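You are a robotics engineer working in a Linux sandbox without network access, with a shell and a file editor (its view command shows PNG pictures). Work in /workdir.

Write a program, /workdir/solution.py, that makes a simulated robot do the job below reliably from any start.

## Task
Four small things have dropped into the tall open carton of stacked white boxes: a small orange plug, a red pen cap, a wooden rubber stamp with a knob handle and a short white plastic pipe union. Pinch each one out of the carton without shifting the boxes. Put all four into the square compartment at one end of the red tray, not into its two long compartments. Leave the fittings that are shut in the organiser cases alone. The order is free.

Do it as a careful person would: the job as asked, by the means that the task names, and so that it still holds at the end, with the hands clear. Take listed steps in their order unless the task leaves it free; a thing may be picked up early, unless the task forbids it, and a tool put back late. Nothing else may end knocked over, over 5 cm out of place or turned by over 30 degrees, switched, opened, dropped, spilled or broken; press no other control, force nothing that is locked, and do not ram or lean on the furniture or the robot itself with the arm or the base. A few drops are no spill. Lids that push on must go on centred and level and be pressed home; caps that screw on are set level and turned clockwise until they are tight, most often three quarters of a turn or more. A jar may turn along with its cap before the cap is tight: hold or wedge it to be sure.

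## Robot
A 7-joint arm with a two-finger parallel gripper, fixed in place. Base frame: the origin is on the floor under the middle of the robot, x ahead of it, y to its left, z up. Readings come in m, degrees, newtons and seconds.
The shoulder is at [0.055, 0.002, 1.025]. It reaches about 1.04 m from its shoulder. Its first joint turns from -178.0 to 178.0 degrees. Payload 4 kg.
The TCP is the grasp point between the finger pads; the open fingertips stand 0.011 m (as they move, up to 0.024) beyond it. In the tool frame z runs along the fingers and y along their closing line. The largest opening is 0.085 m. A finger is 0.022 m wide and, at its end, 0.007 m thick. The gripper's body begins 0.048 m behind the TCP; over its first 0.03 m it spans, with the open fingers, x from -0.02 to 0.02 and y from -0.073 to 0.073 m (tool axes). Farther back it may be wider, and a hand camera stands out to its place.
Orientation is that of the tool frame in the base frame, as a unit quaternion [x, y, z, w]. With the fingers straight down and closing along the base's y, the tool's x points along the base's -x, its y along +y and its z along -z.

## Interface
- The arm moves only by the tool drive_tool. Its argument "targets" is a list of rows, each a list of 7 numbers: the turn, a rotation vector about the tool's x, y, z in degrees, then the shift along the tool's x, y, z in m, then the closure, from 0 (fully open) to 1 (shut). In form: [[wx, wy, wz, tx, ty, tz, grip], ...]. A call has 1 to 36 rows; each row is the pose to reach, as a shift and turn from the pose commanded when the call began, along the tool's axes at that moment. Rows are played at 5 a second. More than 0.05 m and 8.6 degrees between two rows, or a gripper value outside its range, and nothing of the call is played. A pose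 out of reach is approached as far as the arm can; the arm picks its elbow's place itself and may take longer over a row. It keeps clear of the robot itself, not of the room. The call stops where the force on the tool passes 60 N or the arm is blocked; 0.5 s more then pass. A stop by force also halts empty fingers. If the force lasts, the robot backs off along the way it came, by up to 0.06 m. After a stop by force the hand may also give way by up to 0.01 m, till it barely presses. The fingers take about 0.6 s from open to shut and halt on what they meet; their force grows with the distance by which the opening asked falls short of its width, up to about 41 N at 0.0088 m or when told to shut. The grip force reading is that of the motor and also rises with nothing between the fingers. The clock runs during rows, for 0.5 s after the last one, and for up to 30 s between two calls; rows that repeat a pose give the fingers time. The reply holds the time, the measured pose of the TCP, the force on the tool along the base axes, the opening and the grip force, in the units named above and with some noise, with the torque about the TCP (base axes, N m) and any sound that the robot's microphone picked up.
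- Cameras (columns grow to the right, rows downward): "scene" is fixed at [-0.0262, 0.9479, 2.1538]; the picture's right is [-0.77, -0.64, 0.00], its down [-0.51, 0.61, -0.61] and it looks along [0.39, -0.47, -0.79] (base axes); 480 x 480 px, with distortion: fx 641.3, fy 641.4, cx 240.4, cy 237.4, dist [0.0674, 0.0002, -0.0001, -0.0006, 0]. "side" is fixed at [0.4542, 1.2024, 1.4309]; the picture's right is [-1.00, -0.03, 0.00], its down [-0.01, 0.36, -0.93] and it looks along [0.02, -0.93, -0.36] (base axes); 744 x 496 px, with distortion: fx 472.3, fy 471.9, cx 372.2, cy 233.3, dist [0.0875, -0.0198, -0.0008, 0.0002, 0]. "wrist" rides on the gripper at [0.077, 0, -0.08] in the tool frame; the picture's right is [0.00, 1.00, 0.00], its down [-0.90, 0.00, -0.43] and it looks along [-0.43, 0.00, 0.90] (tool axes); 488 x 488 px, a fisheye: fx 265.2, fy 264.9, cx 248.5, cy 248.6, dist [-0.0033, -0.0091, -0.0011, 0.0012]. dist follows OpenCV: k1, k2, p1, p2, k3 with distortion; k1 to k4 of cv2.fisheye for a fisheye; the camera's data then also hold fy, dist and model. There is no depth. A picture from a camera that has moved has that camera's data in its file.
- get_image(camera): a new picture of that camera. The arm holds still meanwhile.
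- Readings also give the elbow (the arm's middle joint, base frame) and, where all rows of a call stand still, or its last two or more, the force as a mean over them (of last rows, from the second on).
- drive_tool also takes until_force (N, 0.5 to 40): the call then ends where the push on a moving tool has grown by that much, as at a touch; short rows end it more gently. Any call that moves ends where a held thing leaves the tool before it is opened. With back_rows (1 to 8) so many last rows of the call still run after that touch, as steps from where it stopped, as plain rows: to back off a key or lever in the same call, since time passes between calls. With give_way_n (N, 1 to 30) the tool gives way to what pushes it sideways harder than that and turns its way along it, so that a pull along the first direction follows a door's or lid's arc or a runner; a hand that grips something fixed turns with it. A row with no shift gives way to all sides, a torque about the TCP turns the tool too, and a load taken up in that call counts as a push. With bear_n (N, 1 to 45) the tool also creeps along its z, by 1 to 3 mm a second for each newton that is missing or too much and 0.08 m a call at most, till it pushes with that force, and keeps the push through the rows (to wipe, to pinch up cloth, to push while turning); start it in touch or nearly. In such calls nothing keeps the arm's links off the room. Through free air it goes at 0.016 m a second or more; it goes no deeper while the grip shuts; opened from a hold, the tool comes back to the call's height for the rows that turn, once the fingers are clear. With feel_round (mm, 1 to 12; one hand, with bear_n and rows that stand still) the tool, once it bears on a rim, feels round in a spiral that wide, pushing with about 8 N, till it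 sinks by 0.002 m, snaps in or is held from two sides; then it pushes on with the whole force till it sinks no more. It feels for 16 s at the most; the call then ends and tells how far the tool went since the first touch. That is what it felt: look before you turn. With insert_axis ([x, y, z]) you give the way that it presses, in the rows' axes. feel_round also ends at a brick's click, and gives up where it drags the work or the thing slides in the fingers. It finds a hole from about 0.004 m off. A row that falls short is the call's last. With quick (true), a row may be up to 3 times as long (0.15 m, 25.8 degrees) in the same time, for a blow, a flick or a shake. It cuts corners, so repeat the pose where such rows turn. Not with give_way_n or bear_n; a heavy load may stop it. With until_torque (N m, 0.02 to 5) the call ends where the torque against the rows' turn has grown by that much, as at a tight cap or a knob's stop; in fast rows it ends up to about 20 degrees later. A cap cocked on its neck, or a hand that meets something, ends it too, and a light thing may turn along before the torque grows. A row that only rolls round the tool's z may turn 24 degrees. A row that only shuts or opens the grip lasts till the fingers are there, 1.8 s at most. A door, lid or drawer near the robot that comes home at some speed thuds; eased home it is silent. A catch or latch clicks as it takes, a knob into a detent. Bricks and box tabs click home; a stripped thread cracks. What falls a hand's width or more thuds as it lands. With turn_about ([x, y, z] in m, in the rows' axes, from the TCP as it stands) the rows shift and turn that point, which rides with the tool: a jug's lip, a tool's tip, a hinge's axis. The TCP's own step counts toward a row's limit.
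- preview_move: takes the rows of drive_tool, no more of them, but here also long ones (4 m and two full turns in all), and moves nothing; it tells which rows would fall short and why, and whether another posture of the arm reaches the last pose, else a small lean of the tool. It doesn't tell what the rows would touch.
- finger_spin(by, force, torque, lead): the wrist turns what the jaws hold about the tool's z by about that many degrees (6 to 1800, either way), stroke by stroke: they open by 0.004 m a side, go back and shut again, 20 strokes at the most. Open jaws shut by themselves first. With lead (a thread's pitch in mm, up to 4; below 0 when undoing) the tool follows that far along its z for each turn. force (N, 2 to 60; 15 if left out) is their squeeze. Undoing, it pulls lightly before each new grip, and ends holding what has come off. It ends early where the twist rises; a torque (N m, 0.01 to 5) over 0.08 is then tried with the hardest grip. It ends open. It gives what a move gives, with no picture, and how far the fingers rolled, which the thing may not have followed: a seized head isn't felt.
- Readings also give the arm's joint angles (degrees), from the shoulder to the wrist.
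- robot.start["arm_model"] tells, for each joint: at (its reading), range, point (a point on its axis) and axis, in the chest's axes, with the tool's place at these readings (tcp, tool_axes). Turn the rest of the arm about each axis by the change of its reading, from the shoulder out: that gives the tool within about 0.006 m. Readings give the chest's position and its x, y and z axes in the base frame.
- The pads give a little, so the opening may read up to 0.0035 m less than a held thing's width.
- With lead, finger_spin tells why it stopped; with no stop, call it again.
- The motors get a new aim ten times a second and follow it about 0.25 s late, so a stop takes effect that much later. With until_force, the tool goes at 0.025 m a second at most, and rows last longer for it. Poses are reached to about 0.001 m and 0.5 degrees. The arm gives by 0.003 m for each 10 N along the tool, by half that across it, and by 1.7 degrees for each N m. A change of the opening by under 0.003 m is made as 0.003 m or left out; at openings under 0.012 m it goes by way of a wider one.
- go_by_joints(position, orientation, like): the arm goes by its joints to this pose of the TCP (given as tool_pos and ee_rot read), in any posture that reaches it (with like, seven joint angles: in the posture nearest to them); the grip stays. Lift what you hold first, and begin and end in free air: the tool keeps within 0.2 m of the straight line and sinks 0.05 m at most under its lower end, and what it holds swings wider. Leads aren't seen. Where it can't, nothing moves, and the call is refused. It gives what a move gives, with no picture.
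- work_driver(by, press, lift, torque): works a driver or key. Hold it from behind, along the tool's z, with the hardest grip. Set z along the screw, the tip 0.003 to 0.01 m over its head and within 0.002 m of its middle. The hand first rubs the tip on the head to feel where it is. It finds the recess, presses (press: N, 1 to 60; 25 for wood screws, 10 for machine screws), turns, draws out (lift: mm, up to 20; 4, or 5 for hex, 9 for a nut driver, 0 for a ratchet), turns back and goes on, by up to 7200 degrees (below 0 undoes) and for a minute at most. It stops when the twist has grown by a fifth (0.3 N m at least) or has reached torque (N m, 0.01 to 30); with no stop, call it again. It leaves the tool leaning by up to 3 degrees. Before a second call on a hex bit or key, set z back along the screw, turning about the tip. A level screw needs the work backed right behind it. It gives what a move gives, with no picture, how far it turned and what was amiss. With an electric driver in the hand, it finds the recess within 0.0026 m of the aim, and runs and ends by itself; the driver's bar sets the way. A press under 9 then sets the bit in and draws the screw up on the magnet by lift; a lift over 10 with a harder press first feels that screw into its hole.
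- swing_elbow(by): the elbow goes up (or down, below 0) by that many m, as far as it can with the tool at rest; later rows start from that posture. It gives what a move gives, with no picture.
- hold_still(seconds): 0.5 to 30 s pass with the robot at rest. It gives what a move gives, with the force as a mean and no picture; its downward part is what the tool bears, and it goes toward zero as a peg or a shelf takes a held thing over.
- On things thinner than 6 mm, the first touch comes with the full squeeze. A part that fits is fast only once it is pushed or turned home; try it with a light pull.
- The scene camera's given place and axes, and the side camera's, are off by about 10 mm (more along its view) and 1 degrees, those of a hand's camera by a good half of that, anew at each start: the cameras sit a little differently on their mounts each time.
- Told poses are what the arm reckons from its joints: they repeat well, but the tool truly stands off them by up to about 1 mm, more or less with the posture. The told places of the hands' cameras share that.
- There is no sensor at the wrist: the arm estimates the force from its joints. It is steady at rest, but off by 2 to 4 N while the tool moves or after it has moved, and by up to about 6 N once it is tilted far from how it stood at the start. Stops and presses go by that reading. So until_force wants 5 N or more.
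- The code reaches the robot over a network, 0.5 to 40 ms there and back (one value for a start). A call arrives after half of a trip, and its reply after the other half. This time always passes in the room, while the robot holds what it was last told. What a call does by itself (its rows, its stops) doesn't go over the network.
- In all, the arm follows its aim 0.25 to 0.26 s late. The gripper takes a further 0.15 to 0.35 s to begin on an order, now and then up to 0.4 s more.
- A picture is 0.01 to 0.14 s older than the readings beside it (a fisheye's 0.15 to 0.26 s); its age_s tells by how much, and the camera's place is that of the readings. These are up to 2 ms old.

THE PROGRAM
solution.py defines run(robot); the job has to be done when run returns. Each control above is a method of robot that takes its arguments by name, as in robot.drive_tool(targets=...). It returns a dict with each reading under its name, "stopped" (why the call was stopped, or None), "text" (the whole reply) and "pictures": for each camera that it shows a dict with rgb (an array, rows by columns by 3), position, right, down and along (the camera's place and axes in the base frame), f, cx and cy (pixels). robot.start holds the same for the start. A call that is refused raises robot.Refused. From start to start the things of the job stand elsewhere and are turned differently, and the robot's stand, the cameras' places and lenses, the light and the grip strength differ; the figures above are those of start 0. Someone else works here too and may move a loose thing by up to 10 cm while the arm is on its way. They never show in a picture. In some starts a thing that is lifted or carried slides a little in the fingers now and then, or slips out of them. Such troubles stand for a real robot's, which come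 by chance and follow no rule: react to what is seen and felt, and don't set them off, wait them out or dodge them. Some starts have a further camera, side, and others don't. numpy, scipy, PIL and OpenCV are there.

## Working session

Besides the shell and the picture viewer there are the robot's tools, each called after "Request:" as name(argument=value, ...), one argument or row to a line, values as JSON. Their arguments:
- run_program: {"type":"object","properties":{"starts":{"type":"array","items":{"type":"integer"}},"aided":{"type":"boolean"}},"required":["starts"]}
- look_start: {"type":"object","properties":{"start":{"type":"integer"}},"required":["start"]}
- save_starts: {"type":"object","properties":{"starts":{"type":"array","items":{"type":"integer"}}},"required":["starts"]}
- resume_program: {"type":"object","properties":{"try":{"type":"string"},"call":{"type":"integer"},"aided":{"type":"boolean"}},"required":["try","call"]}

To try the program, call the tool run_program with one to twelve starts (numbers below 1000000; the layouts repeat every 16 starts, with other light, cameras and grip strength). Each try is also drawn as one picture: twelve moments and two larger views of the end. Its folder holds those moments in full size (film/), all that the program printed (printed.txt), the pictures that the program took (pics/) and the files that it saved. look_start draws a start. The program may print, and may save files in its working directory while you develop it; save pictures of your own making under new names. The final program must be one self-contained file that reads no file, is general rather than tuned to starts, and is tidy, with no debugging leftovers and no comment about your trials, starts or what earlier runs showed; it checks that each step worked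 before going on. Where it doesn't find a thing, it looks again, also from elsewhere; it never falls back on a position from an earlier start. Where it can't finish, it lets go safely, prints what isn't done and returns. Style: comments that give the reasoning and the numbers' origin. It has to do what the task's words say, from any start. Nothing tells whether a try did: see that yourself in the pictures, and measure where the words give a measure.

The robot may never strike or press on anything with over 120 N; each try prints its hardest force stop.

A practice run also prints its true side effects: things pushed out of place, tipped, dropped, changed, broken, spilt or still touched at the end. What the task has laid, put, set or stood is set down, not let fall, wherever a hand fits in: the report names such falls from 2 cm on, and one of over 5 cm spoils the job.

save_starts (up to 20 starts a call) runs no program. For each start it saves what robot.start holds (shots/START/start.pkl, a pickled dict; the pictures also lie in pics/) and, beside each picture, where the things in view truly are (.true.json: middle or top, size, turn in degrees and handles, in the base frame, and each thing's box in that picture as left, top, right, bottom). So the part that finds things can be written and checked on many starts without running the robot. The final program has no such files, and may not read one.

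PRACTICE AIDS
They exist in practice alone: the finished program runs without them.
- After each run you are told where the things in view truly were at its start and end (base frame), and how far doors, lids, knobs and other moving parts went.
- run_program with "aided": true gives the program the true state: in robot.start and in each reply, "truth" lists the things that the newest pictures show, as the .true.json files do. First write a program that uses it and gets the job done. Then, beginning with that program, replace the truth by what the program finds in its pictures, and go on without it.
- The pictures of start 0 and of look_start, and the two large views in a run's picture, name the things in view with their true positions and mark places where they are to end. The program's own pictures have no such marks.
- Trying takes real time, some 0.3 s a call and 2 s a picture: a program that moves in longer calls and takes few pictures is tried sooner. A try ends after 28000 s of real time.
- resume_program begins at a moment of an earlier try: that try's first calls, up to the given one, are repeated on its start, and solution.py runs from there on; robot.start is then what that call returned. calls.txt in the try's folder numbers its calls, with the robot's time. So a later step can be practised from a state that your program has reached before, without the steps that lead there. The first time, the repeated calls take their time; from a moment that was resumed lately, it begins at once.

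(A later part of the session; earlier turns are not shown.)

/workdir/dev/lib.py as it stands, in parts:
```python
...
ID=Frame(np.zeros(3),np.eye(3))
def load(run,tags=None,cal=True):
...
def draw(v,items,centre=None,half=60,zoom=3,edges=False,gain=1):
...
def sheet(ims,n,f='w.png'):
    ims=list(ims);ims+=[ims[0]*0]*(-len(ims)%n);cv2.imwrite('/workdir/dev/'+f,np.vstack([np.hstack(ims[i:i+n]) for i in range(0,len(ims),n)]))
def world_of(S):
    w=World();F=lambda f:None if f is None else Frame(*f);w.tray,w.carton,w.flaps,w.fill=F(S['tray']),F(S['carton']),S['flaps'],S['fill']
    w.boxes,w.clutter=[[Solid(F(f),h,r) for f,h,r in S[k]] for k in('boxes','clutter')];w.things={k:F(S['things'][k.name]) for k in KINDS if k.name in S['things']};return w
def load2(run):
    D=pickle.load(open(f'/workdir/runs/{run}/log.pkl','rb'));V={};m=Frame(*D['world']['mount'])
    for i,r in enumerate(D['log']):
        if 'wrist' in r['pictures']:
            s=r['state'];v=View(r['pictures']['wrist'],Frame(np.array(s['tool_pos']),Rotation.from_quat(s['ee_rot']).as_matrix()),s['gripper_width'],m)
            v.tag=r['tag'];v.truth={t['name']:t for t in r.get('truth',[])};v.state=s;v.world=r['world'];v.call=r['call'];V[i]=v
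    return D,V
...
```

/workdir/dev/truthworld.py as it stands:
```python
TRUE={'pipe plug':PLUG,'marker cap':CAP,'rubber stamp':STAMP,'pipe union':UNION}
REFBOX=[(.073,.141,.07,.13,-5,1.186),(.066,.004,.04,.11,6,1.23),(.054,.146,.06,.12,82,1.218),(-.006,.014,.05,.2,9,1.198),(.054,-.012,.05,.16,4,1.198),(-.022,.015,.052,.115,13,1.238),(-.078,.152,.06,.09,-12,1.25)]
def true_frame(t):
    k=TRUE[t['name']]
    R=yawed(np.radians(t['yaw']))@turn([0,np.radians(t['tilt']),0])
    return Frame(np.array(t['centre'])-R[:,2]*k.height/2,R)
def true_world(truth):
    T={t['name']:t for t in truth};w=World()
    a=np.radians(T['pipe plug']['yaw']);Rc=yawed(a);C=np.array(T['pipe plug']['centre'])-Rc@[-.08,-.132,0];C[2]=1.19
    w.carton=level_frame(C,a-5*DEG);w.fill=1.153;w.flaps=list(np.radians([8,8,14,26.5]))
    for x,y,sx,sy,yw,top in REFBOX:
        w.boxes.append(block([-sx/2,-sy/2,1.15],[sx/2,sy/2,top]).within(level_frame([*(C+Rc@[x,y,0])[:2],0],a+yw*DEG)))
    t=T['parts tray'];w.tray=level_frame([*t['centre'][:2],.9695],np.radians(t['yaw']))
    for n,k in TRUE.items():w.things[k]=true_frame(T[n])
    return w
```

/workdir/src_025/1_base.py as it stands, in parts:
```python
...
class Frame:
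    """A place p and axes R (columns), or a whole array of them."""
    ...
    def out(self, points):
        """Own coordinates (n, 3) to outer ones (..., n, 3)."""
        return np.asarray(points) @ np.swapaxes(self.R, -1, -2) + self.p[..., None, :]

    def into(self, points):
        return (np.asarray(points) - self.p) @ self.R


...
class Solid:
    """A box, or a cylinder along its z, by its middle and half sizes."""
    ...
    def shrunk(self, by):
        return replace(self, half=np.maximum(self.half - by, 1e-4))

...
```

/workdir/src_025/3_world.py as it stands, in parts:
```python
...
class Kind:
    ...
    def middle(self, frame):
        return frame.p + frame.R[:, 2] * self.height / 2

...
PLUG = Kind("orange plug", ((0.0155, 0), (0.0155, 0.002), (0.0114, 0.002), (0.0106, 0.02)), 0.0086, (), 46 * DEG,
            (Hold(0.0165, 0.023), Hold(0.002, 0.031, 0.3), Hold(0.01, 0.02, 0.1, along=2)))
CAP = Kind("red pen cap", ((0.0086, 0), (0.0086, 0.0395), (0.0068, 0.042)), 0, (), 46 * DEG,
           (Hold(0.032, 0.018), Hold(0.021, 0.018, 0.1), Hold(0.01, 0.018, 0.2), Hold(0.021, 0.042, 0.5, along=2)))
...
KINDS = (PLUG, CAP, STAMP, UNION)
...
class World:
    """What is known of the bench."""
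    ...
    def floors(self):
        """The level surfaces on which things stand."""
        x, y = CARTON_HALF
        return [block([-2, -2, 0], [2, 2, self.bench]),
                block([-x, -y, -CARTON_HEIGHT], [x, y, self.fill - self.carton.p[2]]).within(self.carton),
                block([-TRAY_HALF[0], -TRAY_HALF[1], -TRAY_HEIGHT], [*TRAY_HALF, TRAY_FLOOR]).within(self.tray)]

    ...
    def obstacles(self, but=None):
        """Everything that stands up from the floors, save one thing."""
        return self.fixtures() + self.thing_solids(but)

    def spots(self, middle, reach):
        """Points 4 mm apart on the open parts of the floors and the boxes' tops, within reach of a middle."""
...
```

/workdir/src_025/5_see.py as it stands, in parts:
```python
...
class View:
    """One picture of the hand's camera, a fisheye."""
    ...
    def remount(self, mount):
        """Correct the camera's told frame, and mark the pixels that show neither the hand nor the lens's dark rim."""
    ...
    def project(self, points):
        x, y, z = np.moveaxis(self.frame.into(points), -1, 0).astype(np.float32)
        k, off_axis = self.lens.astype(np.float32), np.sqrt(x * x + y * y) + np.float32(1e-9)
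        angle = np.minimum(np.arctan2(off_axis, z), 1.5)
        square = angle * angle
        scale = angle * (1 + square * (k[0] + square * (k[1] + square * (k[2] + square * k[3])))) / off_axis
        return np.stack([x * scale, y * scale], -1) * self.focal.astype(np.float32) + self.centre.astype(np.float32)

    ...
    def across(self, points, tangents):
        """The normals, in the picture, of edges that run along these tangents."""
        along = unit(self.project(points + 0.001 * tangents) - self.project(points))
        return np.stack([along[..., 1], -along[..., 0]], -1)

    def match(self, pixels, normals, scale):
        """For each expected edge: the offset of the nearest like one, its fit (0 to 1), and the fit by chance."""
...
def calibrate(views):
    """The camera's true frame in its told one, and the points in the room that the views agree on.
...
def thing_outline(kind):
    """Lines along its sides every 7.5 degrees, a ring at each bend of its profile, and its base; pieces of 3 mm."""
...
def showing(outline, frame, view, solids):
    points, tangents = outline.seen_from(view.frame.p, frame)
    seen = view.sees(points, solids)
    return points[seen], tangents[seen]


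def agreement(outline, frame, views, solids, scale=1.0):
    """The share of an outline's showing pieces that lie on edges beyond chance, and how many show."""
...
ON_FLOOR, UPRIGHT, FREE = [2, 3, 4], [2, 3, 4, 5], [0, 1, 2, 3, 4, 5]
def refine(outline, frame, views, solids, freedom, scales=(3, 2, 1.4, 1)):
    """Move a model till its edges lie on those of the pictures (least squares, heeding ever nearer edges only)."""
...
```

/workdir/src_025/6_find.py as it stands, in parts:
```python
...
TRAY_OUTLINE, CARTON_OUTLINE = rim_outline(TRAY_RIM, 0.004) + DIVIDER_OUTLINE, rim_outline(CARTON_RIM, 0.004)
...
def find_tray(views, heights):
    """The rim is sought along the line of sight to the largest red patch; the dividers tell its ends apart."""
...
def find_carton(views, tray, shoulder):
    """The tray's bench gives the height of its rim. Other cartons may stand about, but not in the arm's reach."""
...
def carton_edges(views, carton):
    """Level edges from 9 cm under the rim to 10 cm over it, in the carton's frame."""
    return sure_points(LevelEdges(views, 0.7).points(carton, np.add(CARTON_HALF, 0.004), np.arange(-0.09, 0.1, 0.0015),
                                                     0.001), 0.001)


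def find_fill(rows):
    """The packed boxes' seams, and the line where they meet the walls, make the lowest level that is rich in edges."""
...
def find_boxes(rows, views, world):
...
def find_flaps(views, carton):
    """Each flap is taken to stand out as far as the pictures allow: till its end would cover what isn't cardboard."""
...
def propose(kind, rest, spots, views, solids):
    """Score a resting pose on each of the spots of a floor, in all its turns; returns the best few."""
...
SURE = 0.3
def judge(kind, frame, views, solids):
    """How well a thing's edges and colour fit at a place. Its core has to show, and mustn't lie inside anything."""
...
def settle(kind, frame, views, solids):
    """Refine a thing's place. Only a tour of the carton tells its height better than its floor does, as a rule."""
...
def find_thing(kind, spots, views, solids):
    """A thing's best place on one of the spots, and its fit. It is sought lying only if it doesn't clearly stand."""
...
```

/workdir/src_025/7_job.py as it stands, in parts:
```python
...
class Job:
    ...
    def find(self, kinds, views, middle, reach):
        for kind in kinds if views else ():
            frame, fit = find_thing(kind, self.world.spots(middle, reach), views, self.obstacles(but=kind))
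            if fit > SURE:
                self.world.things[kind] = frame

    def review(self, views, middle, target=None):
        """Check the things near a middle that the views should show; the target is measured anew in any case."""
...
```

```bash
cd /workdir/dev && cat ../src/2_arm.py
```

```text
# ----------------------------------------------------------------------------------------------- hand and arm

# The gripper has the linkage of a Robotiq 2F-85. Its sizes are from the robot's description and that maker's drawing,
# those of the parts behind it from pictures of the hand.
FULL_OPENING = 0.085
CAMERA_ON_TOOL = np.array([0.077, 0.0, -0.08])


def finger_knee(opening):
    """(y, z) of the joint that carries a finger. It rides on a 57.5 mm link, so the tips advance as they shut."""
    out = 0.037 - (FULL_OPENING - opening) / 2
    return np.array([0.0132 + out, -0.0775 + np.sqrt(0.0575 ** 2 - out ** 2)])


def tip_depth(opening):
    """How far the fingertips stand beyond the TCP: 11 mm open, 24 mm shut."""
    return finger_knee(opening)[1] + 0.0445


def hand_parts(opening):
    """Surface points of the fingers' and the palm's convex parts, closer together than a finger is thick."""
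    hinge, motor, knee = np.array([0.0132, -0.0775]), np.array([0.0306, -0.0835]), finger_knee(opening)
    swing = np.arctan2(0.037, 0.044) - np.arctan2(*(knee - hinge))
    crank = motor + 0.0317 * bearing(swing - 0.119)
    heel, tip, face = knee + [0.018, -0.0065], tip_depth(opening), opening / 2
    finger = [box_points([-0.011, face, tip - 0.0375], [0.011, face + 0.0075, tip], 0.0055),
              box_points([-0.0075, face + 0.013, tip - 0.0375], [0.0075, face + 0.0135, tip - 0.005], 0.0065)]
    for a, b, half_width in ((hinge, knee, 0.0195), (knee, heel, 0.0135), (heel, crank, 0.0135), (crank, motor, 0.01)):
        along = unit(b - a)
        link = box_points([-half_width, -0.006, -0.004], [half_width, 0.006, np.linalg.norm(b - a) + 0.004], 0.0085)
        finger.append(np.c_[link[:, 0], a + link[:, 1:2] * [along[1], -along[0]] + link[:, 2:] * along])
    palm = box_points([-0.03, -0.02, -0.075], [0.03, 0.02, -0.064], 0.01)
    return finger + [part * [1, -1, 1] for part in finger] + [palm]


@lru_cache(maxsize=None)
def hand_points(opening):
    """Surface points of the whole hand and wrist in the tool frame."""
    return np.vstack(hand_parts(opening) + [
        box_points([-0.032, -0.0425, -0.1], [0.032, 0.0425, -0.075], 0.014),    # housing
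        box_points([-0.059, -0.018, -0.116], [-0.035, 0.018, -0.076], 0.008),   # black box opposite the camera
        box_points([0.036, -0.015, -0.11], [0.099, 0.015, -0.077], 0.008),      # camera on its bracket
        box_points([0.04, -0.047, -0.17], [0.076, 0.047, -0.142], 0.015),       # white module behind it
        tube_points(0.038, -0.1, -0.142, 0.014), tube_points(0.047, -0.142, -0.35, 0.02)])


def swung(lean):
    """The least turn that takes the fingers from straight down to a lean (a level vector, as long as the angle)."""
    return turn(np.stack([lean[..., 1], -lean[..., 0], np.zeros(lean.shape[:-1])], -1))


def hand_axes(lean, twist):
    """Tool axes for a lean; twist is the bearing of the camera's side of the hand."""
    return swung(np.asarray(lean, float)) @ yawed(twist) @ np.diag([1.0, -1.0, -1.0])


class Arm:
    """Moves the robot and knows what it can reach."""

    def __init__(self, robot):
        self.robot, self.state, self.closure = robot, robot.start, 0.0
        self.trail = stacked([self.tool])   # the poses of the last move, from its beginning
        self.model, self.first_tool = robot.start["arm_model"], self.tool
        self.joints = joints = np.array(self.model["point"]) + robot.start["chest position"]
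        self.shoulder = np.array([*joints[0, :2], joints[1, 2]])
        self.upper_arm, self.forearm, self.wrist_to_tcp = np.linalg.norm(
            [joints[3] - joints[1], joints[5] - joints[3], self.tool.p - joints[5]], axis=1)

    @property
    def tool(self):
        return Frame(np.array(self.state["tool_pos"], float), Rotation.from_quat(self.state["ee_rot"]).as_matrix())

    @property
    def opening(self):
        return self.state["gripper_width"]

    @property
    def halt(self):
        """What stopped the last move, if anything did."""
        return self.state.get("stopped") or ""

    def azimuth(self, p):
        return np.arctan2(p[..., 1] - self.shoulder[1], p[..., 0] - self.shoulder[0])

    def polar(self, azimuth, radius, z, lean, twist=0.0):
        """A tool pose on a bearing from the shoulder, leaning outward with the camera on top, and clear of the mast."""
        tool = Frame(np.array([*(self.shoulder[:2] + radius * bearing(azimuth)), z]),
                     hand_axes(lean * bearing(azimuth), azimuth + twist))
        return replace(tool, p=tool.p + [max(0, 0.02 - self.off_mast(self.posture(tool)[2])), 0, 0])

    def off_mast(self, wrist):
        """The head on the robot's mast hangs over its left shoulder; a raised wrist has to stay 0.1 m ahead of that."""
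        x, y, z = np.moveaxis(wrist - self.shoulder, -1, 0)
        return np.maximum.reduce([x - 0.1, -y, y - 0.35, 0.45 - z])

    def posture(self, tools):
        """Joint angles, elbow and wrist for these tool poses with the elbow straight up."""
        wrist = tools.p - self.wrist_to_tcp * tools.R[..., 2]
        line, azimuth = wrist - self.shoulder, self.azimuth(wrist)
        a, b, c = self.upper_arm, self.forearm, np.linalg.norm(line, axis=-1)
        rise = np.arcsin(line[..., 2] / c) + np.arccos(np.clip((a * a + c * c - b * b) / (2 * a * c), -1, 1))
        bend = np.arccos(np.clip((c * c - a * a - b * b) / (2 * a * b), -1, 1))
        elbow = self.shoulder + a * np.concatenate(
            [np.cos(rise)[..., None] * bearing(azimuth), np.sin(rise)[..., None]], -1)
        fore, fingers = unit(wrist - elbow), tools.R[..., 2]
        elbow_axis, wrist_axis = yawed(azimuth)[..., 1], unit(np.cross(fore, fingers))

        def about(axis, first, second):
            return np.arctan2((np.cross(first, second) * axis).sum(-1), (first * second).sum(-1))

        angles = [azimuth, np.pi / 2 - rise, 0 * rise, bend, -about(fore, elbow_axis, wrist_axis),
                  about(wrist_axis, fore, fingers), -about(fingers, wrist_axis, -tools.R[..., 1])]
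        return np.stack(angles, -1), elbow, wrist

    def reaches(self, tools, spare=0.0):
        """True where every joint keeps well off its stops, and the elbow and wrist off their stretched postures."""
        angles, _, wrist = self.posture(tools)
        bend, roll, pitch, twist = np.moveaxis(angles[..., 3:] / DEG, -1, 0)
        return ((bend > 16 + spare) & (bend < 138 - spare) & (np.abs(roll) < 100) & (pitch > 14)
                & (pitch < 112 - spare) & (np.abs(twist) < 150 - spare) & (self.off_mast(wrist) > 0))

    def lean_and_twist(self, tool):
        """The inverse of hand_axes, with the twist counted so that going there doesn't wind up the last joint."""
        fingers, azimuth = tool.R[:, 2], self.azimuth(tool.p)
        lean = np.arccos(np.clip(-fingers[2], -1, 1)) * unit(fingers[:2])
        side = swung(lean).T @ tool.R[:, 0]
        return lean, azimuth + wrap(np.arctan2(side[1], side[0]) - azimuth)

    def leaned(self, p, lean, twist):
        """Tool poses at points (n, 3), each leaning outward by as little more as the arm needs; and which work."""
        more = np.arange(0, 50, 0.5)[:, None] * DEG * bearing(self.azimuth(p))[:, None]
        axes = hand_axes(np.reshape(lean, (-1, 1, 2)) + more, np.reshape(twist, (-1, 1)))
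        good = self.reaches(Frame(p[:, None], axes))
        return Frame(p, axes[np.arange(len(p)), good.argmax(1)]), good.any(1)

    def within_reach(self, p, lean, twist):
        tools, good = self.leaned(p, lean, twist)
        return tools if good.all() else None

    def follow(self, tools, settle=3, **guard):
        """Play tool poses as rows; False if the arm is stopped or falls short.

        Three repeats let it come to rest before a picture, which is 0.25 s old.
        """
        order, self.trail = list(range(len(tools))) + [len(tools) - 1] * settle, stacked([self.tool, tools])
        for first in range(0, len(order), 36):
            poses = tools[order[first:first + 36]]
            rows = self.tool.inverse @ poses
            turns = Rotation.from_matrix(rows.R).as_rotvec(degrees=True)
            self.state = self.robot.drive_tool(
                targets=np.c_[turns, rows.p, np.full(len(rows), self.closure)].tolist(), **guard)
            if not self.is_at(poses[-1]):
                return False
        return True

    def is_at(self, goal):
        """Poses are reached to 1 mm and 0.5 degrees, and a touch adds up to 3 mm."""
        miss = self.tool.inverse @ goal
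        return not self.halt and np.linalg.norm(miss.p) < 0.004 and Rotation.from_matrix(miss.R).magnitude() < 2.5 * DEG

    def travel(self, poses, **how):
        """Follow closely spaced poses, leaving out as many as rows of 30 mm and 7.5 degrees allow."""
        kept, last = [], self.tool
        for index in range(len(poses) - 1):
            step = last.inverse @ poses[index + 1]
            if np.linalg.norm(step.p) > 0.03 or Rotation.from_matrix(step.R).magnitude() > 7.5 * DEG:
                kept.append(index)
                last = poses[index]
        return self.follow(poses[kept + [len(poses) - 1]], **how)

    def retreat(self):
        """Go back along the last move, from wherever it was stopped."""
        offsets = self.tool.inverse @ self.trail
        reached = (np.linalg.norm(offsets.p, axis=1) + 0.2 * Rotation.from_matrix(offsets.R).magnitude()).argmin()
        return all(self.glide(pose, settle=0) for pose in self.trail[max(reached - 1, 0)::-1])

    def glide(self, goal, step=0.03, **how):
        """Go straight to a pose, by step and at most 6 degrees a row."""
        now = self.tool
        change = Rotation.from_matrix(now.R.T @ goal.R).as_rotvec()
        rows = int(max(np.linalg.norm(goal.p - now.p) / step, np.linalg.norm(change) / (6 * DEG))) + 1
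        share = np.arange(1, rows + 1)[:, None] / rows
        return self.follow(Frame(now.p + share * (goal.p - now.p), now.R @ turn(share * change)), **how)

    def set_fingers(self, opening):
        """Five still rows cover the gripper's delay (0.75 s at worst) and its travel."""
        self.closure = float(np.clip(1 - opening / FULL_OPENING, 0, 1))
        self.state = self.robot.drive_tool(targets=[[0, 0, 0, 0, 0, 0, self.closure]] * 5)

    def rest(self, seconds):
        self.state = self.robot.hold_still(seconds=seconds)

    def way_by_joints(self, goal):
        """The tool's poses if all joints turn evenly till it is at a goal with the elbow up."""
        angles = np.linspace(self.state["joint angles"], self.posture(goal)[0] / DEG, 24) - self.model["at"]
        moved = level_frame([0, 0, 0])
        for angle, point, axis in zip(angles.T * DEG, self.joints, self.model["axis"]):
            axes = turn(np.outer(angle, axis))
            moved = moved @ Frame(point - axes @ point, axes)
        return moved @ self.first_tool

    def go_by_joints(self, goal):
        """Go to a pose in free air and come to rest there with the elbow up."""
        self.trail = self.way_by_joints(goal)
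        self.state = self.robot.go_by_joints(
            position=goal.p.tolist(), orientation=Rotation.from_matrix(goal.R).as_quat().tolist(),
            like=(self.posture(goal)[0] / DEG).tolist())
        if not self.is_at(goal):
            return False
        self.rest(0.5)
        return True

    def may_drift(self, goal):
        """Rows let the first joint run off toward its stop when the upper arm stands near upright, or has begun to."""
        now, then = self.posture(stacked([self.tool, goal]))[0] / DEG
        return min(now[1], then[1]) < 12 or abs(self.state["joint angles"][0] - now[0]) > 45

    def raise_elbow(self):
        """The elbow drifts sideways as the arm works, but reach and clearance are reckoned with it up."""
        sag = self.posture(self.tool)[1][2] - self.state["elbow"][2]
        if sag > 0.012:
            self.state = self.robot.swing_elbow(by=float(sag))
```

```bash
cd /workdir/dev && cat > rebuild.py <<'E'
from lib import *
from PIL import Image
CAM=Frame(np.array([0.077,0,-0.08]),Rotation.from_matrix(np.array([[0,1,0],[-0.9,0,-0.43],[-0.43,0,0.9]]).T).as_matrix())
def pics(run,opening=0.085):
    V={}
    for f in sorted(glob.glob(f'/workdir/runs/{run}/pics/*_wrist.json')):
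        p=json.load(open(f));p['rgb']=np.array(Image.open(f[:-5]+'.png').convert('RGB'))
        told=Frame(np.array(p['position']),Rotation.from_matrix(np.column_stack([p['right'],p['down'],p['along']])).as_matrix())
        V[int(os.path.basename(f)[:3])]=View(p,told@CAM.inverse,opening,ID)
    return V
def survey(V,sweep,cv,tv):
    sweep,cv,tv=[[V[i] for i in x] for x in (sweep,cv,tv)];sh=np.array([.055,.002,1.025]);w=World()
    m,points=calibrate(sweep+cv+tv)
    for v in V.values():v.remount(m)
    w.tray=find_tray(sweep,1.025+np.arange(-.25,.1,.005));w.tray=find_tray(sweep+tv,w.tray.p[2]+np.arange(-.04,.04,.004))
    c=find_carton(cv,w.tray,sh);w.carton=refine(CARTON_OUTLINE,c,cv,[],UPRIGHT,(2,1.4,1));w.flaps=find_flaps(sweep+cv+tv,w.carton)
    e=carton_edges(cv+sweep,w.carton);w.fill=w.carton.p[2]+find_fill(e)
    for k in KINDS:
        f,fit=find_thing(k,w.spots(w.carton.p,.26),cv,w.obstacles(k)+[x.shrunk(.004) for x in w.floors()]);print(k.name,fit)
        if fit>SURE:w.things[k]=f
    w.boxes=find_boxes(e,cv+sweep,w)
    return w,m
E
cat > t100.py <<'E'
from rebuild import *
V=pics('025_start100');K=sorted(V);print(K[:26])
w,m=survey(V,K[1:8],K[8:20],K[20:25])
pickle.dump(((w.tray.p,w.tray.R),(w.carton.p,w.carton.R),w.flaps,w.fill,[((b.frame.p,b.frame.R),b.half) for b in w.boxes],{k.name:(f.p,f.R) for k,f in w.things.items()},(m.p,m.R)),open('cache/w100.pkl','wb'))
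E
time python t100.py
cat > t101.py <<'E'
from rebuild import *
V=pics('025_start100')
t,c,fl,fill,bx,th,m=pickle.load(open('cache/w100.pkl','rb'));w=World();w.tray,w.carton,w.flaps,w.fill=Frame(*t),Frame(*c),fl,fill
w.boxes=[Solid(Frame(*f),h) for f,h in bx];w.things={k:Frame(*th[k.name]) for k in KINDS}
for v in V.values():v.remount(Frame(*m))
obs=lambda k:w.obstacles(k)+[x.shrunk(.004) for x in w.floors()]
del w.things[CAP],w.things[PLUG]
f,fit=find_thing(PLUG,w.spots(w.square,.1),[V[i] for i in(187,189,193,196)],obs(PLUG));print('plug',fit,w.tray.into(f.p));w.things[PLUG]=f
ims=[]
for grp,mid in(((174,178,181,185),w.square),((187,189,193,196),w.tray.out([[.1,0,0]])[0]),((201,203,209,216),w.square)):
    vs=[V[i] for i in grp];f,fit=find_thing(CAP,w.spots(mid,.2),vs,obs(CAP))
    print(grp,fit,None if f is None else (w.tray.into(CAP.middle(f)),f.R[:,2]))
    if f is None: continue
    print([round(float(judge(CAP,f,[v],obs(CAP))),2) for v in vs],[agreement(thing_outline(CAP),f,[v],obs(CAP))[1] for v in vs])
    ims+=[draw(v,[(showing(thing_outline(CAP),f,v,obs(CAP))[0],(0,255,0))],CAP.middle(f),50,3,gain=1.3) for v in vs]
sheet(ims,4)
E
time python t101.py
```

```text
[0, 8, 11, 15, 20, 24, 27, 31, 35, 38, 42, 46, 50, 52, 55, 57, 60, 62, 65, 67, 71, 75, 77, 80, 83, 87]
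orange plug 0.6066716
red pen cap 0.5850194
rubber stamp 0.49619666
pipe union 0.45930493
plug 0.45613894 [ 0.1013 -0.0066 -0.0835]
(174, 178, 181, 185) 0.25117975 (array([ 0.1537,  0.0546, -0.0775]), array([-0.7457, -0.6556,  0.1188]))
[0.23, 0.0, 0.13, 0.24] [31, 0, 18, 40]
(187, 189, 193, 196) 0.30839115 (array([ 0.1669, -0.0133, -0.0827]), array([ 0.6985, -0.7156,  0.    ]))
[0.29, 0.38, 0.02, 0.0] [42, 32, 27, 0]
(201, 203, 209, 216) 0.36201265 (array([ 0.0353,  0.0115, -0.08  ]), array([-0.7274, -0.6862,  0.    ]))
[0.27, 0.32, 0.0, 0.0] [18, 16, 0, 0]
real	0m29.804s
user	0m30.621s
sys	0m1.792s

real	0m20.683s
user	0m20.101s
sys	0m0.424s
```

View /workdir/dev/w.png

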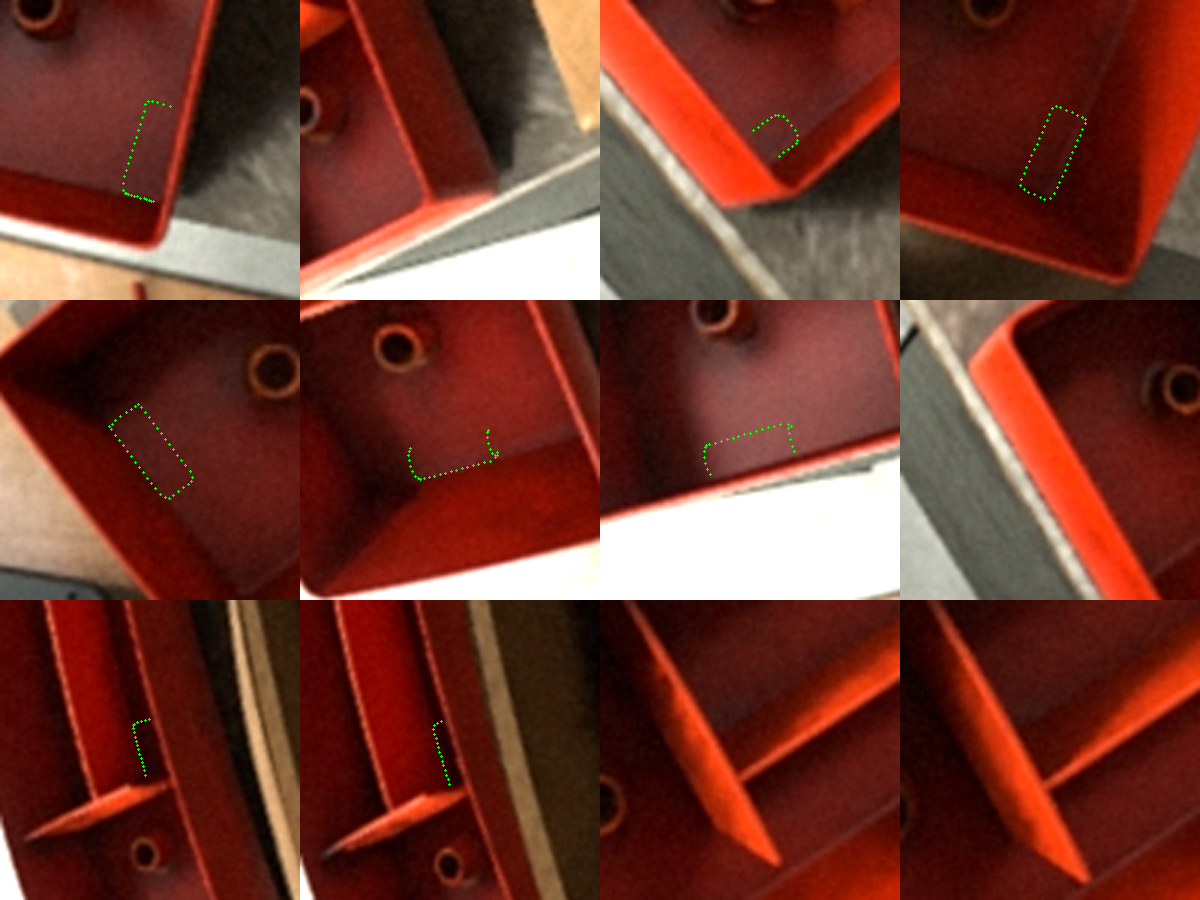

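```bash
cd /workdir/dev && cat tail.py sabo.py drops.py ftest.py; ls ../runs/*/log.pkl | sed 's/.*runs.//;s/.log.pkl//' | tr '\n' ' '; nproc; free -g
```

```text
import pickle, time, sys, traceback
_run = run
class Rec:
    def __init__(s,robot):
        s.r=robot;s.start=robot.start;s.Refused=robot.Refused;s.log=[];s.state=robot.start;s.f=open('log.txt','w');s.n=0;s.job=None;s.t0=time.time()
    def say(s,*a): print(*a,file=s.f,flush=True)
    def __getattr__(s,n):
        def call(**k):
            try:r=getattr(s.r,n)(**k)
            except s.Refused as e:s.say('  ## refused',n,e);raise
            s.n+=1;tag=[f.name for f in traceback.extract_stack()[:-1] if hasattr(Job,f.name) and f.name not in('work','look','travel','transfer','crossed','go_off')]
            if n=='get_image':
                s.log.append(dict(r,tag=' '.join(tag),call=s.n,world=snap(s.job),state={a:b for a,b in s.state.items() if a not in('pictures','truth')}));s.say(s.n,'picture',len(s.log)-1,*tag)
            else:
                s.state=r;s.say(s.n,*tag,n,len(k.get('targets',[])),k.get('until_force',''),'t',r['time_s'],r['tool_pos'],'F',r['wrist_force'],'w',r['gripper_width'],r['grip_force'],'q',np.round(r['joint angles']).astype(int).tolist(),r['stopped'] or '',*[l for l in r['text'].split('\n') if ':' not in l[:16] or 'sound' in l][1:2])
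            return r
        return call
def snap(j):
    w=j.world;F=lambda f:None if f is None else (f.p,f.R)
    return dict(mount=F(j.mount),tray=F(w.tray),carton=F(w.carton),flaps=list(w.flaps),fill=w.fill,boxes=[(F(b.frame),b.half,b.round) for b in w.boxes],clutter=[(F(b.frame),b.half,b.round) for b in w.clutter],things={k.name:F(f) for k,f in w.things.items()},load=j.load and (j.load.kind.name,F(j.load.held),j.load.width))
def run(robot):
    np.set_printoptions(precision=4,suppress=True,linewidth=200)
    rec=Rec(robot);G=globals();init=Job.__init__
    def _init(s,r): init(s,r);rec.job=s
    Job.__init__=_init
    def trace(owner,name,show):
        f=owner[name] if isinstance(owner,dict) else getattr(owner,name)
        def g(*a,**k):
            t=time.time();r=f(*a,**k);rec.say('     ',name,show(a,r),'%.1fs'%(time.time()-t));return r
        owner.__setitem__(name,g) if isinstance(owner,dict) else setattr(owner,name,g)
    trace(G,'settle',lambda a,r:f'{a[0].name} {len(a[2])}v {a[0].middle(r[0])} up {r[0].R[2,2]:.2f} moved {np.linalg.norm(a[0].middle(r[0])-a[0].middle(a[1]))*1000:.1f} fit {r[1]:.2f}')
    trace(G,'find_thing',lambda a,r:f'{a[0].name} {r[1]:.2f}')
    trace(G,'best_fit',lambda a,r:f'{r[0] and r[0].p} {r[1]:.2f}')
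    trace(G,'calibrate',lambda a,r:f'{r[0].p} {len(r[1])}')
    trace(G,'find_clutter',lambda a,r:len(r));trace(G,'find_boxes',lambda a,r:len(r));trace(G,'find_flaps',lambda a,r:np.degrees(r));trace(G,'find_fill',lambda a,r:r)
    L=lambda p,m:'lean %d twist %d room %.1f'%(round(np.linalg.norm(p.arm.lean_and_twist(m.tool)[0])/DEG),round(wrap(p.arm.lean_and_twist(m.tool)[1]-p.arm.azimuth(m.tool.p))/DEG),float(m.room)*1000)
    trace(Planner,'pick',lambda a,r:a[1].name+' '+L(a[0],r[0])+f' w {r[0].load.width} span {r[0].span} away {r[0].away}')
    trace(Planner,'hook',lambda a,r:r and L(a[0],r)+f' pull {r.pull} away {r.away} tool {r.tool.p}')
    sd=Planner.set_down
    def _sd(s,*a):
        r=sd(s,*a)
        if sys._getframe(1).f_code.co_name!='pick':rec.say('      set_down',L(s,r),r.tool.p,'merit %.1f up %.2f'%(r.merit,(r.tool@a[0].held).R[2,2]))
        return r
    Planner.set_down=_sd
    G['print']=lambda *a,**k:(__import__('builtins').print(*a,**k),None if k else rec.say('##',*a))
    try: _run(rec)
    finally:
        pickle.dump(dict(log=rec.log,start=robot.start,world=snap(rec.job)),open('log.pkl','wb'));rec.say('real',round(time.time()-rec.t0),'cpu',round(time.process_time()),'MB',__import__('resource').getrusage(0).ru_maxrss//1024)

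# ---- dev only: open the fingers at a chosen moment of a carry, to get real dropped things to practise on
_rng=np.random.default_rng();_plan={};_Rec=Rec
class Rec(_Rec):
    def drive_tool(s,**k):
        call=_Rec.__getattr__(s,'drive_tool');j=s.job
        if j is None or j.load is None or k['targets'][0][:6]==[0]*6:return call(**k)
        n=j.load.kind.name
        if n not in _plan:_plan[n]=(_rng.choice(['none','lift','transit','square'],p=PHASES),_rng.random())
        phase,u=_plan[n];T=np.array(k['targets']);tool=j.arm.tool;P=tool.out(T[:,3:6]);o=j.grasp.tool.p;sq=j.world.square
        d=np.linalg.norm((P-o)[:,:2],axis=1)/np.linalg.norm((sq-o)[:2])
        hit={'none':d<0,'done':d<0,'lift':(P[:,2]-o[2]>.03+.06*u)|(d>.1),'transit':d>.3+.4*u,'square':(d>.8)&(P[:,2]<sq[2]+.03+.3*u)}[phase]
        if not hit.any():return call(**k)
        i=hit.argmax();_plan[n]=('done',0);w=max(0,T[0,6]-.3);s.say('#### drop',n,phase,P[i]);
        rows=T[:i+4].copy();rows[max(0,i-1):,6]=w;call(targets=rows.tolist()[:36]);r=call(targets=[[0]*6+[T[0,6]]]*4)
        return dict(r,stopped='stopped in row 1: the held thing left the tool')
PHASES=[.35,.1,.55,0]
"""things dropped at random on the bench between carton and tray, or in the long compartments"""
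from lib import *
def make(seed):
    rng=np.random.default_rng(seed);s=int(rng.integers(16))
    class R:start=pickle.load(open(f'../shots/{s}/start.pkl','rb'))
    arm=Arm(R);w=layout(f'start{s}');c=w.carton;w.flaps=list(np.radians([10,14,20,31]));k=KINDS[rng.choice(4,p=[.35,.35,.15,.15])]
    w.clutter=[block([-.55,-.5,-.308],[-.262,-.05,-.185]).within(c),block([-.55,-.22,-.308],[-.29,.3,-.01]).within(c),block([-.55,.235,-.308],[.3,.5,.2]).within(c)]
    w.things={};S=w.fixtures()
    while True:
        p=c.out([[rng.uniform(-.18,.12),rng.uniform(-.42,-.22),0]])[0];inside=(np.abs(w.tray.into(p)[:2])<TRAY_HALF).all();p[2]=w.bench+.004*inside
        f=level_frame(p,rng.uniform(0,6.3))@k.rests[int(rng.random()<(.5 if k is PLUG else .9))];w.things={k:f}
        if distance_to(S,f.out(k.points),.01).min()>.0005 and not w.in_square(k):break
    return Planner(arm,w),k,f'{seed} L{s} {k.name[-4:]} {"tray" if inside else c.into(k.middle(f))[:2].round(2)}'
def attempt(pl,k):
    w,arm=pl.world,pl.arm
    try:
        r='G';g,_=pl.pick(k,[]);hand=hand_points(g.opening);hover=pl.way_out(g.tool,g.away)[-1]
        r='W';top=arm.polar(arm.azimuth(w.tray.p),.4,1.3,30*DEG);pl.route(top,hover,hand,w.obstacles()+w.floors())
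        r='O';del w.things[k];body=np.vstack([hand_points(round(g.load.width,3)),g.load.body]);up=pl.lift(g.tool,body,g.away)[-1]
        p=pl.set_down(g.load,[]);over=pl.way_out(p.tool,.137*UP)[-1];pl.route(up,over,body,w.obstacles()+w.floors());r='ok'
    except Trouble as e:r='R' if 'no room' in str(e) else r
    return r
if __name__=='__main__':
  for seed in map(int,sys.argv[1:]):
    pl,k,name=make(seed);t=time.time();print(attempt(pl,k),name,'%.0fs'%(time.time()-t),flush=True)
from lib import *
if len(sys.argv)>2:exec(open(sys.argv[2]).read())
S=pickle.load(open('cache/fset.pkl','rb'));t0=time.time();bad=0
class R:start=pickle.load(open('../shots/0/start.pkl','rb'))
S=[(n,s) for n,s in enumerate(S) if (s['tilt']>5 or s['c'][2]<1) and s['run']!='008_start14']
for n,s in S[int(sys.argv[1])::2]:
    k=KINDS[s['kind']];job=Job(R);job.world=w=world_of(s['world'])
    V=[View(p,Frame(np.array(st['tool_pos']),Rotation.from_quat(st['ee_rot']).as_matrix()),st['gripper_width'],Frame(*s['mount'])) for p,st in s['pics']];r=[]
    job.review(V,s['c']);T=dict(w.things)
    for off in([.03,.02,0],[-.0213,.0327,0],[.0027,-.0413,0]):
        w.things=dict(T);job.find([k],V,s['c']+off,.2);e=min(99,np.linalg.norm(k.middle(w.things[k])-s['c'])*1000) if k in w.things else -1
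        r.append('--' if e<0 else '%2d'%e);bad+=e<0 or e>8
    if any(x=='--' or int(x)>8 for x in r):print(n,s['run'][9:],k.name[-5:],s['tilt'],'z%.2f'%s['c'][2],*r,flush=True)
print('bad',bad,'of',3*len(S[int(sys.argv[1])::2]),'time',round(time.time()-t0))
002_start0 003_start0 003_start10 003_start3 003_start5 003_start6 003_start9 004_start0 004_start3 005_start1 005_start2 005_start4 005_start5 005_start6 005_start7 005_start8 005_start9 006_start0 006_start10 006_start11 006_start5 007_start17 007_start18 007_start19 007_start23 007_start24 007_start25 008_start12 008_start13 008_start14 008_start15 008_start18 008_start20 009_start28 009_start29 009_start30 009_start31 009_start34 009_start36 010_start33 010_start35 010_start37 010_start38 010_start39 010_start40 010_start48 011_start64 011_start65 011_start66 011_start69 011_start70 011_start73 011_start77 012_start41 012_start42 012_start43 012_start44 012_start45 012_start46 012_start47 013_start81 013_start83 013_start85 013_start87 013_start92 013_start95 014_start95 015_start92 016_start92 017_start95 018_start38 019_start49 019_start50 019_start51 019_start52 019_start53 019_start54 019_start55 020_start56 020_start57 020_start58 020_start59 020_start60 020_start61 020_start62 023_start95 024_start38 026_start100 2
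               total        used        free      shared  buff/cache   available
Mem:               3           0           3           0           0           3
Swap:              0           0           0
```

```bash
cd /workdir/dev && cat > ph.py <<'E'
"""real and phantom fits under several statistics"""
from lib import *
class R:start=pickle.load(open('../shots/0/start.pkl','rb'))
def stats(k,f,V,S):
    o=thing_outline(k);T=np.zeros(4);n=0
    for v in V:
        p,t=showing(o,f,v,S);px,nr=v.project(p),v.across(p,t);_,fit,ch=v.match(px,nr,1.);n+=len(p)
        if not len(p):continue
        L=k.height+.005;ext=np.max([v.match(v.project(p+s*L*t),v.across(p+s*L*t,t),1.)[1] for s in(-1,1)],0)
        ext2=np.max([v.match(v.project(p+s*L*t),v.across(p+s*L*t,t),1.5)[1] for s in(-1,1)],0)
        out=nr*np.sign(((px-v.project(k.middle(f)))*nr).sum(1))[:,None];sup=fit-ch
        T+=[sup.sum(),(fit*(1-ext)-ch*(1-ext)).sum(),(sup*(1-ext2)).sum(),sup.sum()-np.linalg.norm(sup@out)]
    j=judge(k,f,V,S);return np.r_[T/(n+10)*j/max(T[0]/(n+10),1e-3),n]
out=[]
if sys.argv[1]=='real':
    S=pickle.load(open('cache/fset.pkl','rb'))
    for n,s in enumerate(S):
        if s['run']=='008_start14':continue
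        k=KINDS[s['kind']];job=Job(R);job.world=w=world_of(s['world'])
        V=[View(p,Frame(np.array(st['tool_pos']),Rotation.from_quat(st['ee_rot']).as_matrix()),st['gripper_width'],Frame(*s['mount'])) for p,st in s['pics']]
        job.review(V,s['c']);job.find([k],V,s['c']+[.03,.02,0],.2)
        if k in w.things and np.linalg.norm(k.middle(w.things[k])-s['c'])<.008:
            print('real',n,s['run'][9:],k.name[-5:],s['tilt'],'z%.2f'%s['c'][2],stats(k,w.things[k],V,job.obstacles(k)).round(2),flush=True)
else:
    for run in sys.argv[2:]:
        D,V=load2(run);tv=[v for v in V.values() if v.tag.startswith('survey')][-5:];w=world_of([v for v in V.values() if not v.tag.startswith('survey')][0].world)
        job=Job(R);job.world=w
        for k in KINDS:
            w.things={};f,fit=find_thing(k,w.spots(w.tray.out([[.05,0,0]])[0],.2),tv[1:],job.obstacles(k))
            if fit>.22 and f.p[2]<1:print('phantom',run[9:],k.name[-5:],w.tray.into(k.middle(f)).round(3),stats(k,f,tv[1:],job.obstacles(k)).round(2),flush=True)
E
(timeout 560 python ph.py real > ph_real.txt 2>&1 &) ; timeout 560 python ph.py ph $(ls -d ../runs/019* ../runs/020* ../runs/012* | xargs -n1 basename) > ph_ph.txt 2>&1; cat ph_ph.txt; wc -l ph_real.txt
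```

```text
phantom 41  plug [-0.096 -0.011 -0.075] [  0.24   0.07   0.05  -0.01 104.  ]
phantom 41 n cap [ 0.08   0.033 -0.085] [ 0.4   0.38  0.37  0.06 79.  ]
phantom 41 union [ 0.072  0.179 -0.065] [  0.27   0.22   0.19   0.14 417.  ]
phantom 42  plug [-0.02  -0.011 -0.086] [  0.36   0.13   0.08   0.21 118.  ]
phantom 42 n cap [-0.105 -0.014 -0.08 ] [  0.34   0.09   0.07   0.24 163.  ]
phantom 42 stamp [ 0.082 -0.124 -0.063] [  0.32   0.26   0.23   0.26 337.  ]
phantom 42 union [ 0.069 -0.136 -0.065] [  0.29   0.24   0.21   0.2  662.  ]
phantom 43  plug [ 0.236  0.045 -0.075] [  0.34   0.06   0.03   0.24 244.  ]
phantom 43 n cap [ 0.036 -0.055 -0.075] [  0.3    0.06   0.04   0.14 150.  ]
phantom 43 stamp [ 0.167 -0.103 -0.085] [  0.34   0.3    0.28   0.16 127.  ]
phantom 43 union [-0.019  0.162 -0.065] [  0.29   0.22   0.19   0.15 597.  ]
phantom 44  plug [ 0.147  0.082 -0.075] [  0.24   0.13   0.11   0.19 118.  ]
phantom 44 stamp [ 0.149  0.087 -0.073] [  0.26   0.07   0.05   0.04 342.  ]
phantom 44 union [ 0.122  0.156 -0.065] [  0.24   0.19   0.17   0.16 534.  ]
phantom 45  plug [ 0.201 -0.07  -0.076] [ 0.41  0.09  0.05 -0.   39.  ]
phantom 45 n cap [ 0.045  0.013 -0.075] [ 0.36  0.32  0.28 -0.   95.  ]
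phantom 45 union [-0.028  0.144 -0.065] [  0.3    0.22   0.18   0.21 514.  ]
phantom 46  plug [-0.042  0.084 -0.06 ] [ 0.23  0.08  0.07  0.02 81.  ]
phantom 46 n cap [ 0.036  0.02  -0.058] [  0.29   0.14   0.1    0.19 119.  ]
phantom 46 stamp [ 0.163  0.094 -0.065] [  0.24   0.18   0.15   0.08 361.  ]
phantom 46 union [ 0.049 -0.09  -0.065] [  0.31   0.24   0.22   0.12 418.  ]
phantom 47  plug [-0.121  0.049 -0.071] [  0.33   0.23   0.19   0.16 230.  ]
phantom 47 n cap [ 0.166 -0.015 -0.075] [  0.28   0.11   0.09   0.08 121.  ]
phantom 47 stamp [ 0.025  0.144 -0.08 ] [  0.3    0.24   0.22   0.17 361.  ]
phantom 47 union [ 0.133  0.155 -0.065] [  0.29   0.22   0.19   0.17 461.  ]
phantom 49 n cap [ 0.153  0.057 -0.086] [ 0.33  0.07  0.05  0.01 72.  ]
phantom 49 union [-0.064 -0.106 -0.065] [  0.23   0.13   0.11   0.1  582.  ]
phantom 50  plug [ 0.05   0.015 -0.071] [  0.31   0.15   0.11   0.07 118.  ]
phantom 50 union [-0.104  0.102 -0.065] [  0.29   0.26   0.25   0.17 396.  ]
phantom 51  plug [ 0.057  0.086 -0.06 ] [  0.3    0.08   0.06   0.16 102.  ]
phantom 51 n cap [ 0.153  0.056 -0.082] [  0.41   0.12   0.08   0.14 102.  ]
phantom 51 stamp [ 0.165  0.093 -0.048] [  0.24   0.12   0.09   0.14 301.  ]
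phantom 51 union [ 0.057  0.197 -0.079] [  0.31   0.21   0.18   0.22 360.  ]
phantom 52  plug [-0.139 -0.01  -0.083] [ 0.28  0.07  0.04  0.01 90.  ]
phantom 52 n cap [-0.122  0.043 -0.079] [  0.27   0.23   0.2    0.18 173.  ]
phantom 52 union [ 0.123  0.177 -0.065] [  0.24   0.21   0.19   0.1  325.  ]
phantom 53  plug [-0.146  0.049 -0.074] [  0.36   0.24   0.2    0.17 154.  ]
phantom 53 n cap [ 0.167  0.043 -0.084] [  0.32   0.12   0.09   0.09 134.  ]
phantom 53 stamp [-0.054  0.1   -0.06 ] [  0.26   0.1    0.08   0.06 400.  ]
phantom 53 union [ 0.075  0.176 -0.065] [  0.3    0.24   0.22   0.17 499.  ]
phantom 54  plug [ 0.098  0.091 -0.075] [  0.42   0.23   0.16   0.01 100.  ]
phantom 54 n cap [-0.043  0.01  -0.072] [ 0.26  0.06  0.04  0.   63.  ]
45 ph_real.txt
```

```bash
cd /workdir/dev && cat ph_real.txt; python -c "
import pickle;S=pickle.load(open('cache/fset.pkl','rb'));print(len(S),[ (i,s['run'][9:],s['kind'],s['tilt'],round(s['c'][2],2),len(s['pics'])) for i,s in enumerate(S)][45:])"; ls *.py | tr '\n' ' '; grep -l fset *.py
```

```text
real 0 12  plug 105 z0.90 [  0.47   0.38   0.33   0.36 281.  ]
real 1 12 n cap 89 z0.89 [  0.31   0.28   0.26   0.25 191.  ]
real 2 12 stamp 91 z0.90 [  0.44   0.38   0.35   0.26 573.  ]
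real 3 12 union 0 z1.19 [  0.46   0.37   0.33   0.39 660.  ]
real 4 13 n cap 89 z0.89 [  0.47   0.43   0.41   0.38 189.  ]
real 5 13 stamp 64 z0.91 [  0.47   0.32   0.27   0.27 311.  ]
real 6 13 union 0 z1.19 [  0.47   0.41   0.38   0.3  465.  ]
real 12 15  plug 105 z0.90 [  0.48   0.38   0.34   0.35 246.  ]
real 13 15 union 90 z0.91 [  0.44   0.34   0.31   0.36 545.  ]
real 14 18  plug 0 z0.90 [  0.44   0.4    0.38   0.35 359.  ]
real 15 18 n cap 90 z0.89 [  0.48   0.39   0.35   0.29 124.  ]
real 16 18 union 90 z1.18 [  0.53   0.43   0.4    0.41 504.  ]
real 18 18 union 73 z0.92 [  0.52   0.43   0.39   0.46 668.  ]
real 19 20 n cap 89 z0.89 [  0.45   0.35   0.32   0.39 161.  ]
real 20 20 stamp 0 z1.19 [  0.53   0.46   0.42   0.44 550.  ]
real 21 20 stamp 0 z1.19 [  0.54   0.48   0.44   0.43 549.  ]
real 22 20 union 0 z1.19 [  0.46   0.4    0.37   0.41 659.  ]
real 23 64  plug 0 z1.16 [  0.53   0.51   0.5    0.42 353.  ]
real 24 64  plug 0 z0.90 [  0.47   0.42   0.4    0.43 184.  ]
real 25 64 n cap 90 z0.90 [  0.48   0.48   0.47   0.35 151.  ]
real 26 64 stamp 0 z1.19 [  0.52   0.46   0.42   0.42 545.  ]
real 27 65  plug 105 z0.90 [  0.55   0.43   0.37   0.47 323.  ]
real 28 65  plug 105 z0.90 [  0.46   0.39   0.34   0.33 232.  ]
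real 29 65 n cap 89 z0.89 [  0.55   0.38   0.32   0.47 148.  ]
real 30 65 stamp 91 z1.17 [  0.47   0.4    0.36   0.29 589.  ]
real 31 65 stamp 108 z1.18 [  0.5    0.42   0.38   0.32 443.  ]
real 34 65 union 0 z1.19 [  0.52   0.46   0.43   0.46 651.  ]
real 36 65  plug 90 z0.90 [  0.32   0.26   0.22   0.22 157.  ]
real 37 66  plug 0 z1.16 [  0.57   0.47   0.43   0.37 288.  ]
real 38 66 n cap 0 z1.17 [  0.63   0.52   0.47   0.56 192.  ]
real 39 66 stamp 91 z0.90 [  0.4    0.31   0.28   0.29 387.  ]
real 40 69  plug 0 z0.89 [  0.59   0.4    0.33   0.45 176.  ]
real 41 69 n cap 89 z0.89 [  0.61   0.39   0.32   0.49 153.  ]
real 42 70  plug 105 z0.90 [  0.38   0.32   0.29   0.24 243.  ]
real 43 70 n cap 90 z0.89 [  0.32   0.26   0.23   0.19 134.  ]
real 44 70 stamp 108 z1.18 [  0.5    0.44   0.41   0.38 455.  ]
real 45 70 union 0 z1.19 [  0.53   0.44   0.39   0.43 585.  ]
real 46 73 stamp 0 z1.19 [  0.57   0.5    0.46   0.48 501.  ]
real 47 73 stamp 91 z0.90 [  0.48   0.42   0.37   0.27 529.  ]
real 49 73 union 0 z0.93 [  0.58   0.46   0.41   0.46 552.  ]
real 50 73 union 0 z0.93 [  0.57   0.43   0.37   0.51 574.  ]
real 51 77  plug 0 z1.16 [  0.53   0.49   0.46   0.43 347.  ]
real 52 77  plug 0 z1.16 [  0.53   0.49   0.47   0.44 294.  ]
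real 53 77 n cap 90 z1.16 [  0.64   0.56   0.52   0.5  188.  ]
real 54 77 union 90 z0.90 [  0.49   0.4    0.36   0.4  582.  ]
55 [(45, '70', 3, 0, np.float64(1.19), 4), (46, '73', 2, 0, np.float64(1.19), 4), (47, '73', 2, 91, np.float64(0.9), 4), (48, '73', 2, 91, np.float64(0.9), 4), (49, '73', 3, 0, np.float64(0.93), 4), (50, '73', 3, 0, np.float64(0.93), 4), (51, '77', 0, 0, np.float64(1.16), 4), (52, '77', 0, 0, np.float64(1.16), 4), (53, '77', 1, 90, np.float64(1.16), 4), (54, '77', 3, 90, np.float64(0.9), 4)]
a37.py a38.py a69.py aided_tail.py ba0.py ba1.py c38.py c85.py c95.py c95b.py c95c.py c95d.py c95e.py cam.py cart.py caselib.py cases.py chk.py clut.py diag.py drops.py e.py e1.py e2.py e3.py e4.py e5.py e6.py e7.py e8.py ed.py edges.py fing.py fk.py fset.py ftest.py handm.py hard.py hard2.py hard3.py hardlib.py hem.py hem2.py hem3.py kin.py land.py late.py lib.py load.py lying.py map1.py maps.py moves.py mv.py mv2.py newlay.py ortho.py ph.py plantest.py plantest2.py prof.py rebuild.py resume.py rk.py rk2.py sabo.py sheet.py short.py summ.py summ2.py sweep.py t.py t1.py t100.py t101.py t2.py t3.py t4.py t5.py t6.py tail.py tidy.py tidy2.py traym.py truthworld.py v.py v1.py v2.py v3.py v4.py var1.py w.py w1.py w2.py diag.py
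e3.py
fset.py
ftest.py
ph.py
v3.py
v4.py
```

```bash
cd /workdir/dev && cat > ph2.py <<'E'
"""collect the best few phantoms (frames + views) in empty places, for quick tests of scores"""
from lib import *
class R:start=pickle.load(open('../shots/0/start.pkl','rb'))
out=[]
for run in sys.argv[2:]:
    D,V=load2(run);tv=[v for v in V.values() if v.tag.startswith('survey')][-4:];S=[v for v in V.values() if not v.tag.startswith('survey')][0].world;w=world_of(S)
    job=Job(R);job.world=w;w.things={};C=[]
    for k in KINDS:
        sp=w.spots(w.tray.out([[.05,0,0]])[0],.2);sp=sp[sp[:,2]<1];so=job.obstacles(k)
        for rest in k.rests:
            for f in propose(k,rest,sp,tv,so):
                f,fit=settle(k,f,tv,so)
                if fit>.24:C.append((KINDS.index(k),(f.p,f.R),fit))
    out.append(dict(run=run,world=S,mount=D['world']['mount'],pics=[(v.picture,v.state) for v in tv],cands=C));print(run,len(C),flush=True)
    pickle.dump(out,open(f'cache/phantoms{sys.argv[1]}.pkl','wb'))
E
A=$(ls -d ../runs/019* ../runs/020* ../runs/012* | xargs -n1 basename); nohup python ph2.py 0 $(echo "$A" | sed -n '1~2p') > ph0.txt 2>&1 &
A=$(ls -d /workdir/runs/019* /workdir/runs/020* /workdir/runs/012* | xargs -n1 basename); cd /workdir/dev; timeout 570 python ph2.py 1 $(echo "$A" | sed -n '2~2p') > ph1.txt 2>&1; cat ph0.txt ph1.txt
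```

```text
012_start41 10
012_start43 17
012_start45 22
012_start47 27
019_start50 6
019_start52 5
019_start54 25
020_start56 21
020_start58 26
020_start60 9
012_start42 50
012_start44 3
012_start46 13
019_start49 1
019_start51 16
019_start53 20
019_start55 5
020_start57 14
020_start59 18
020_start61 19
```

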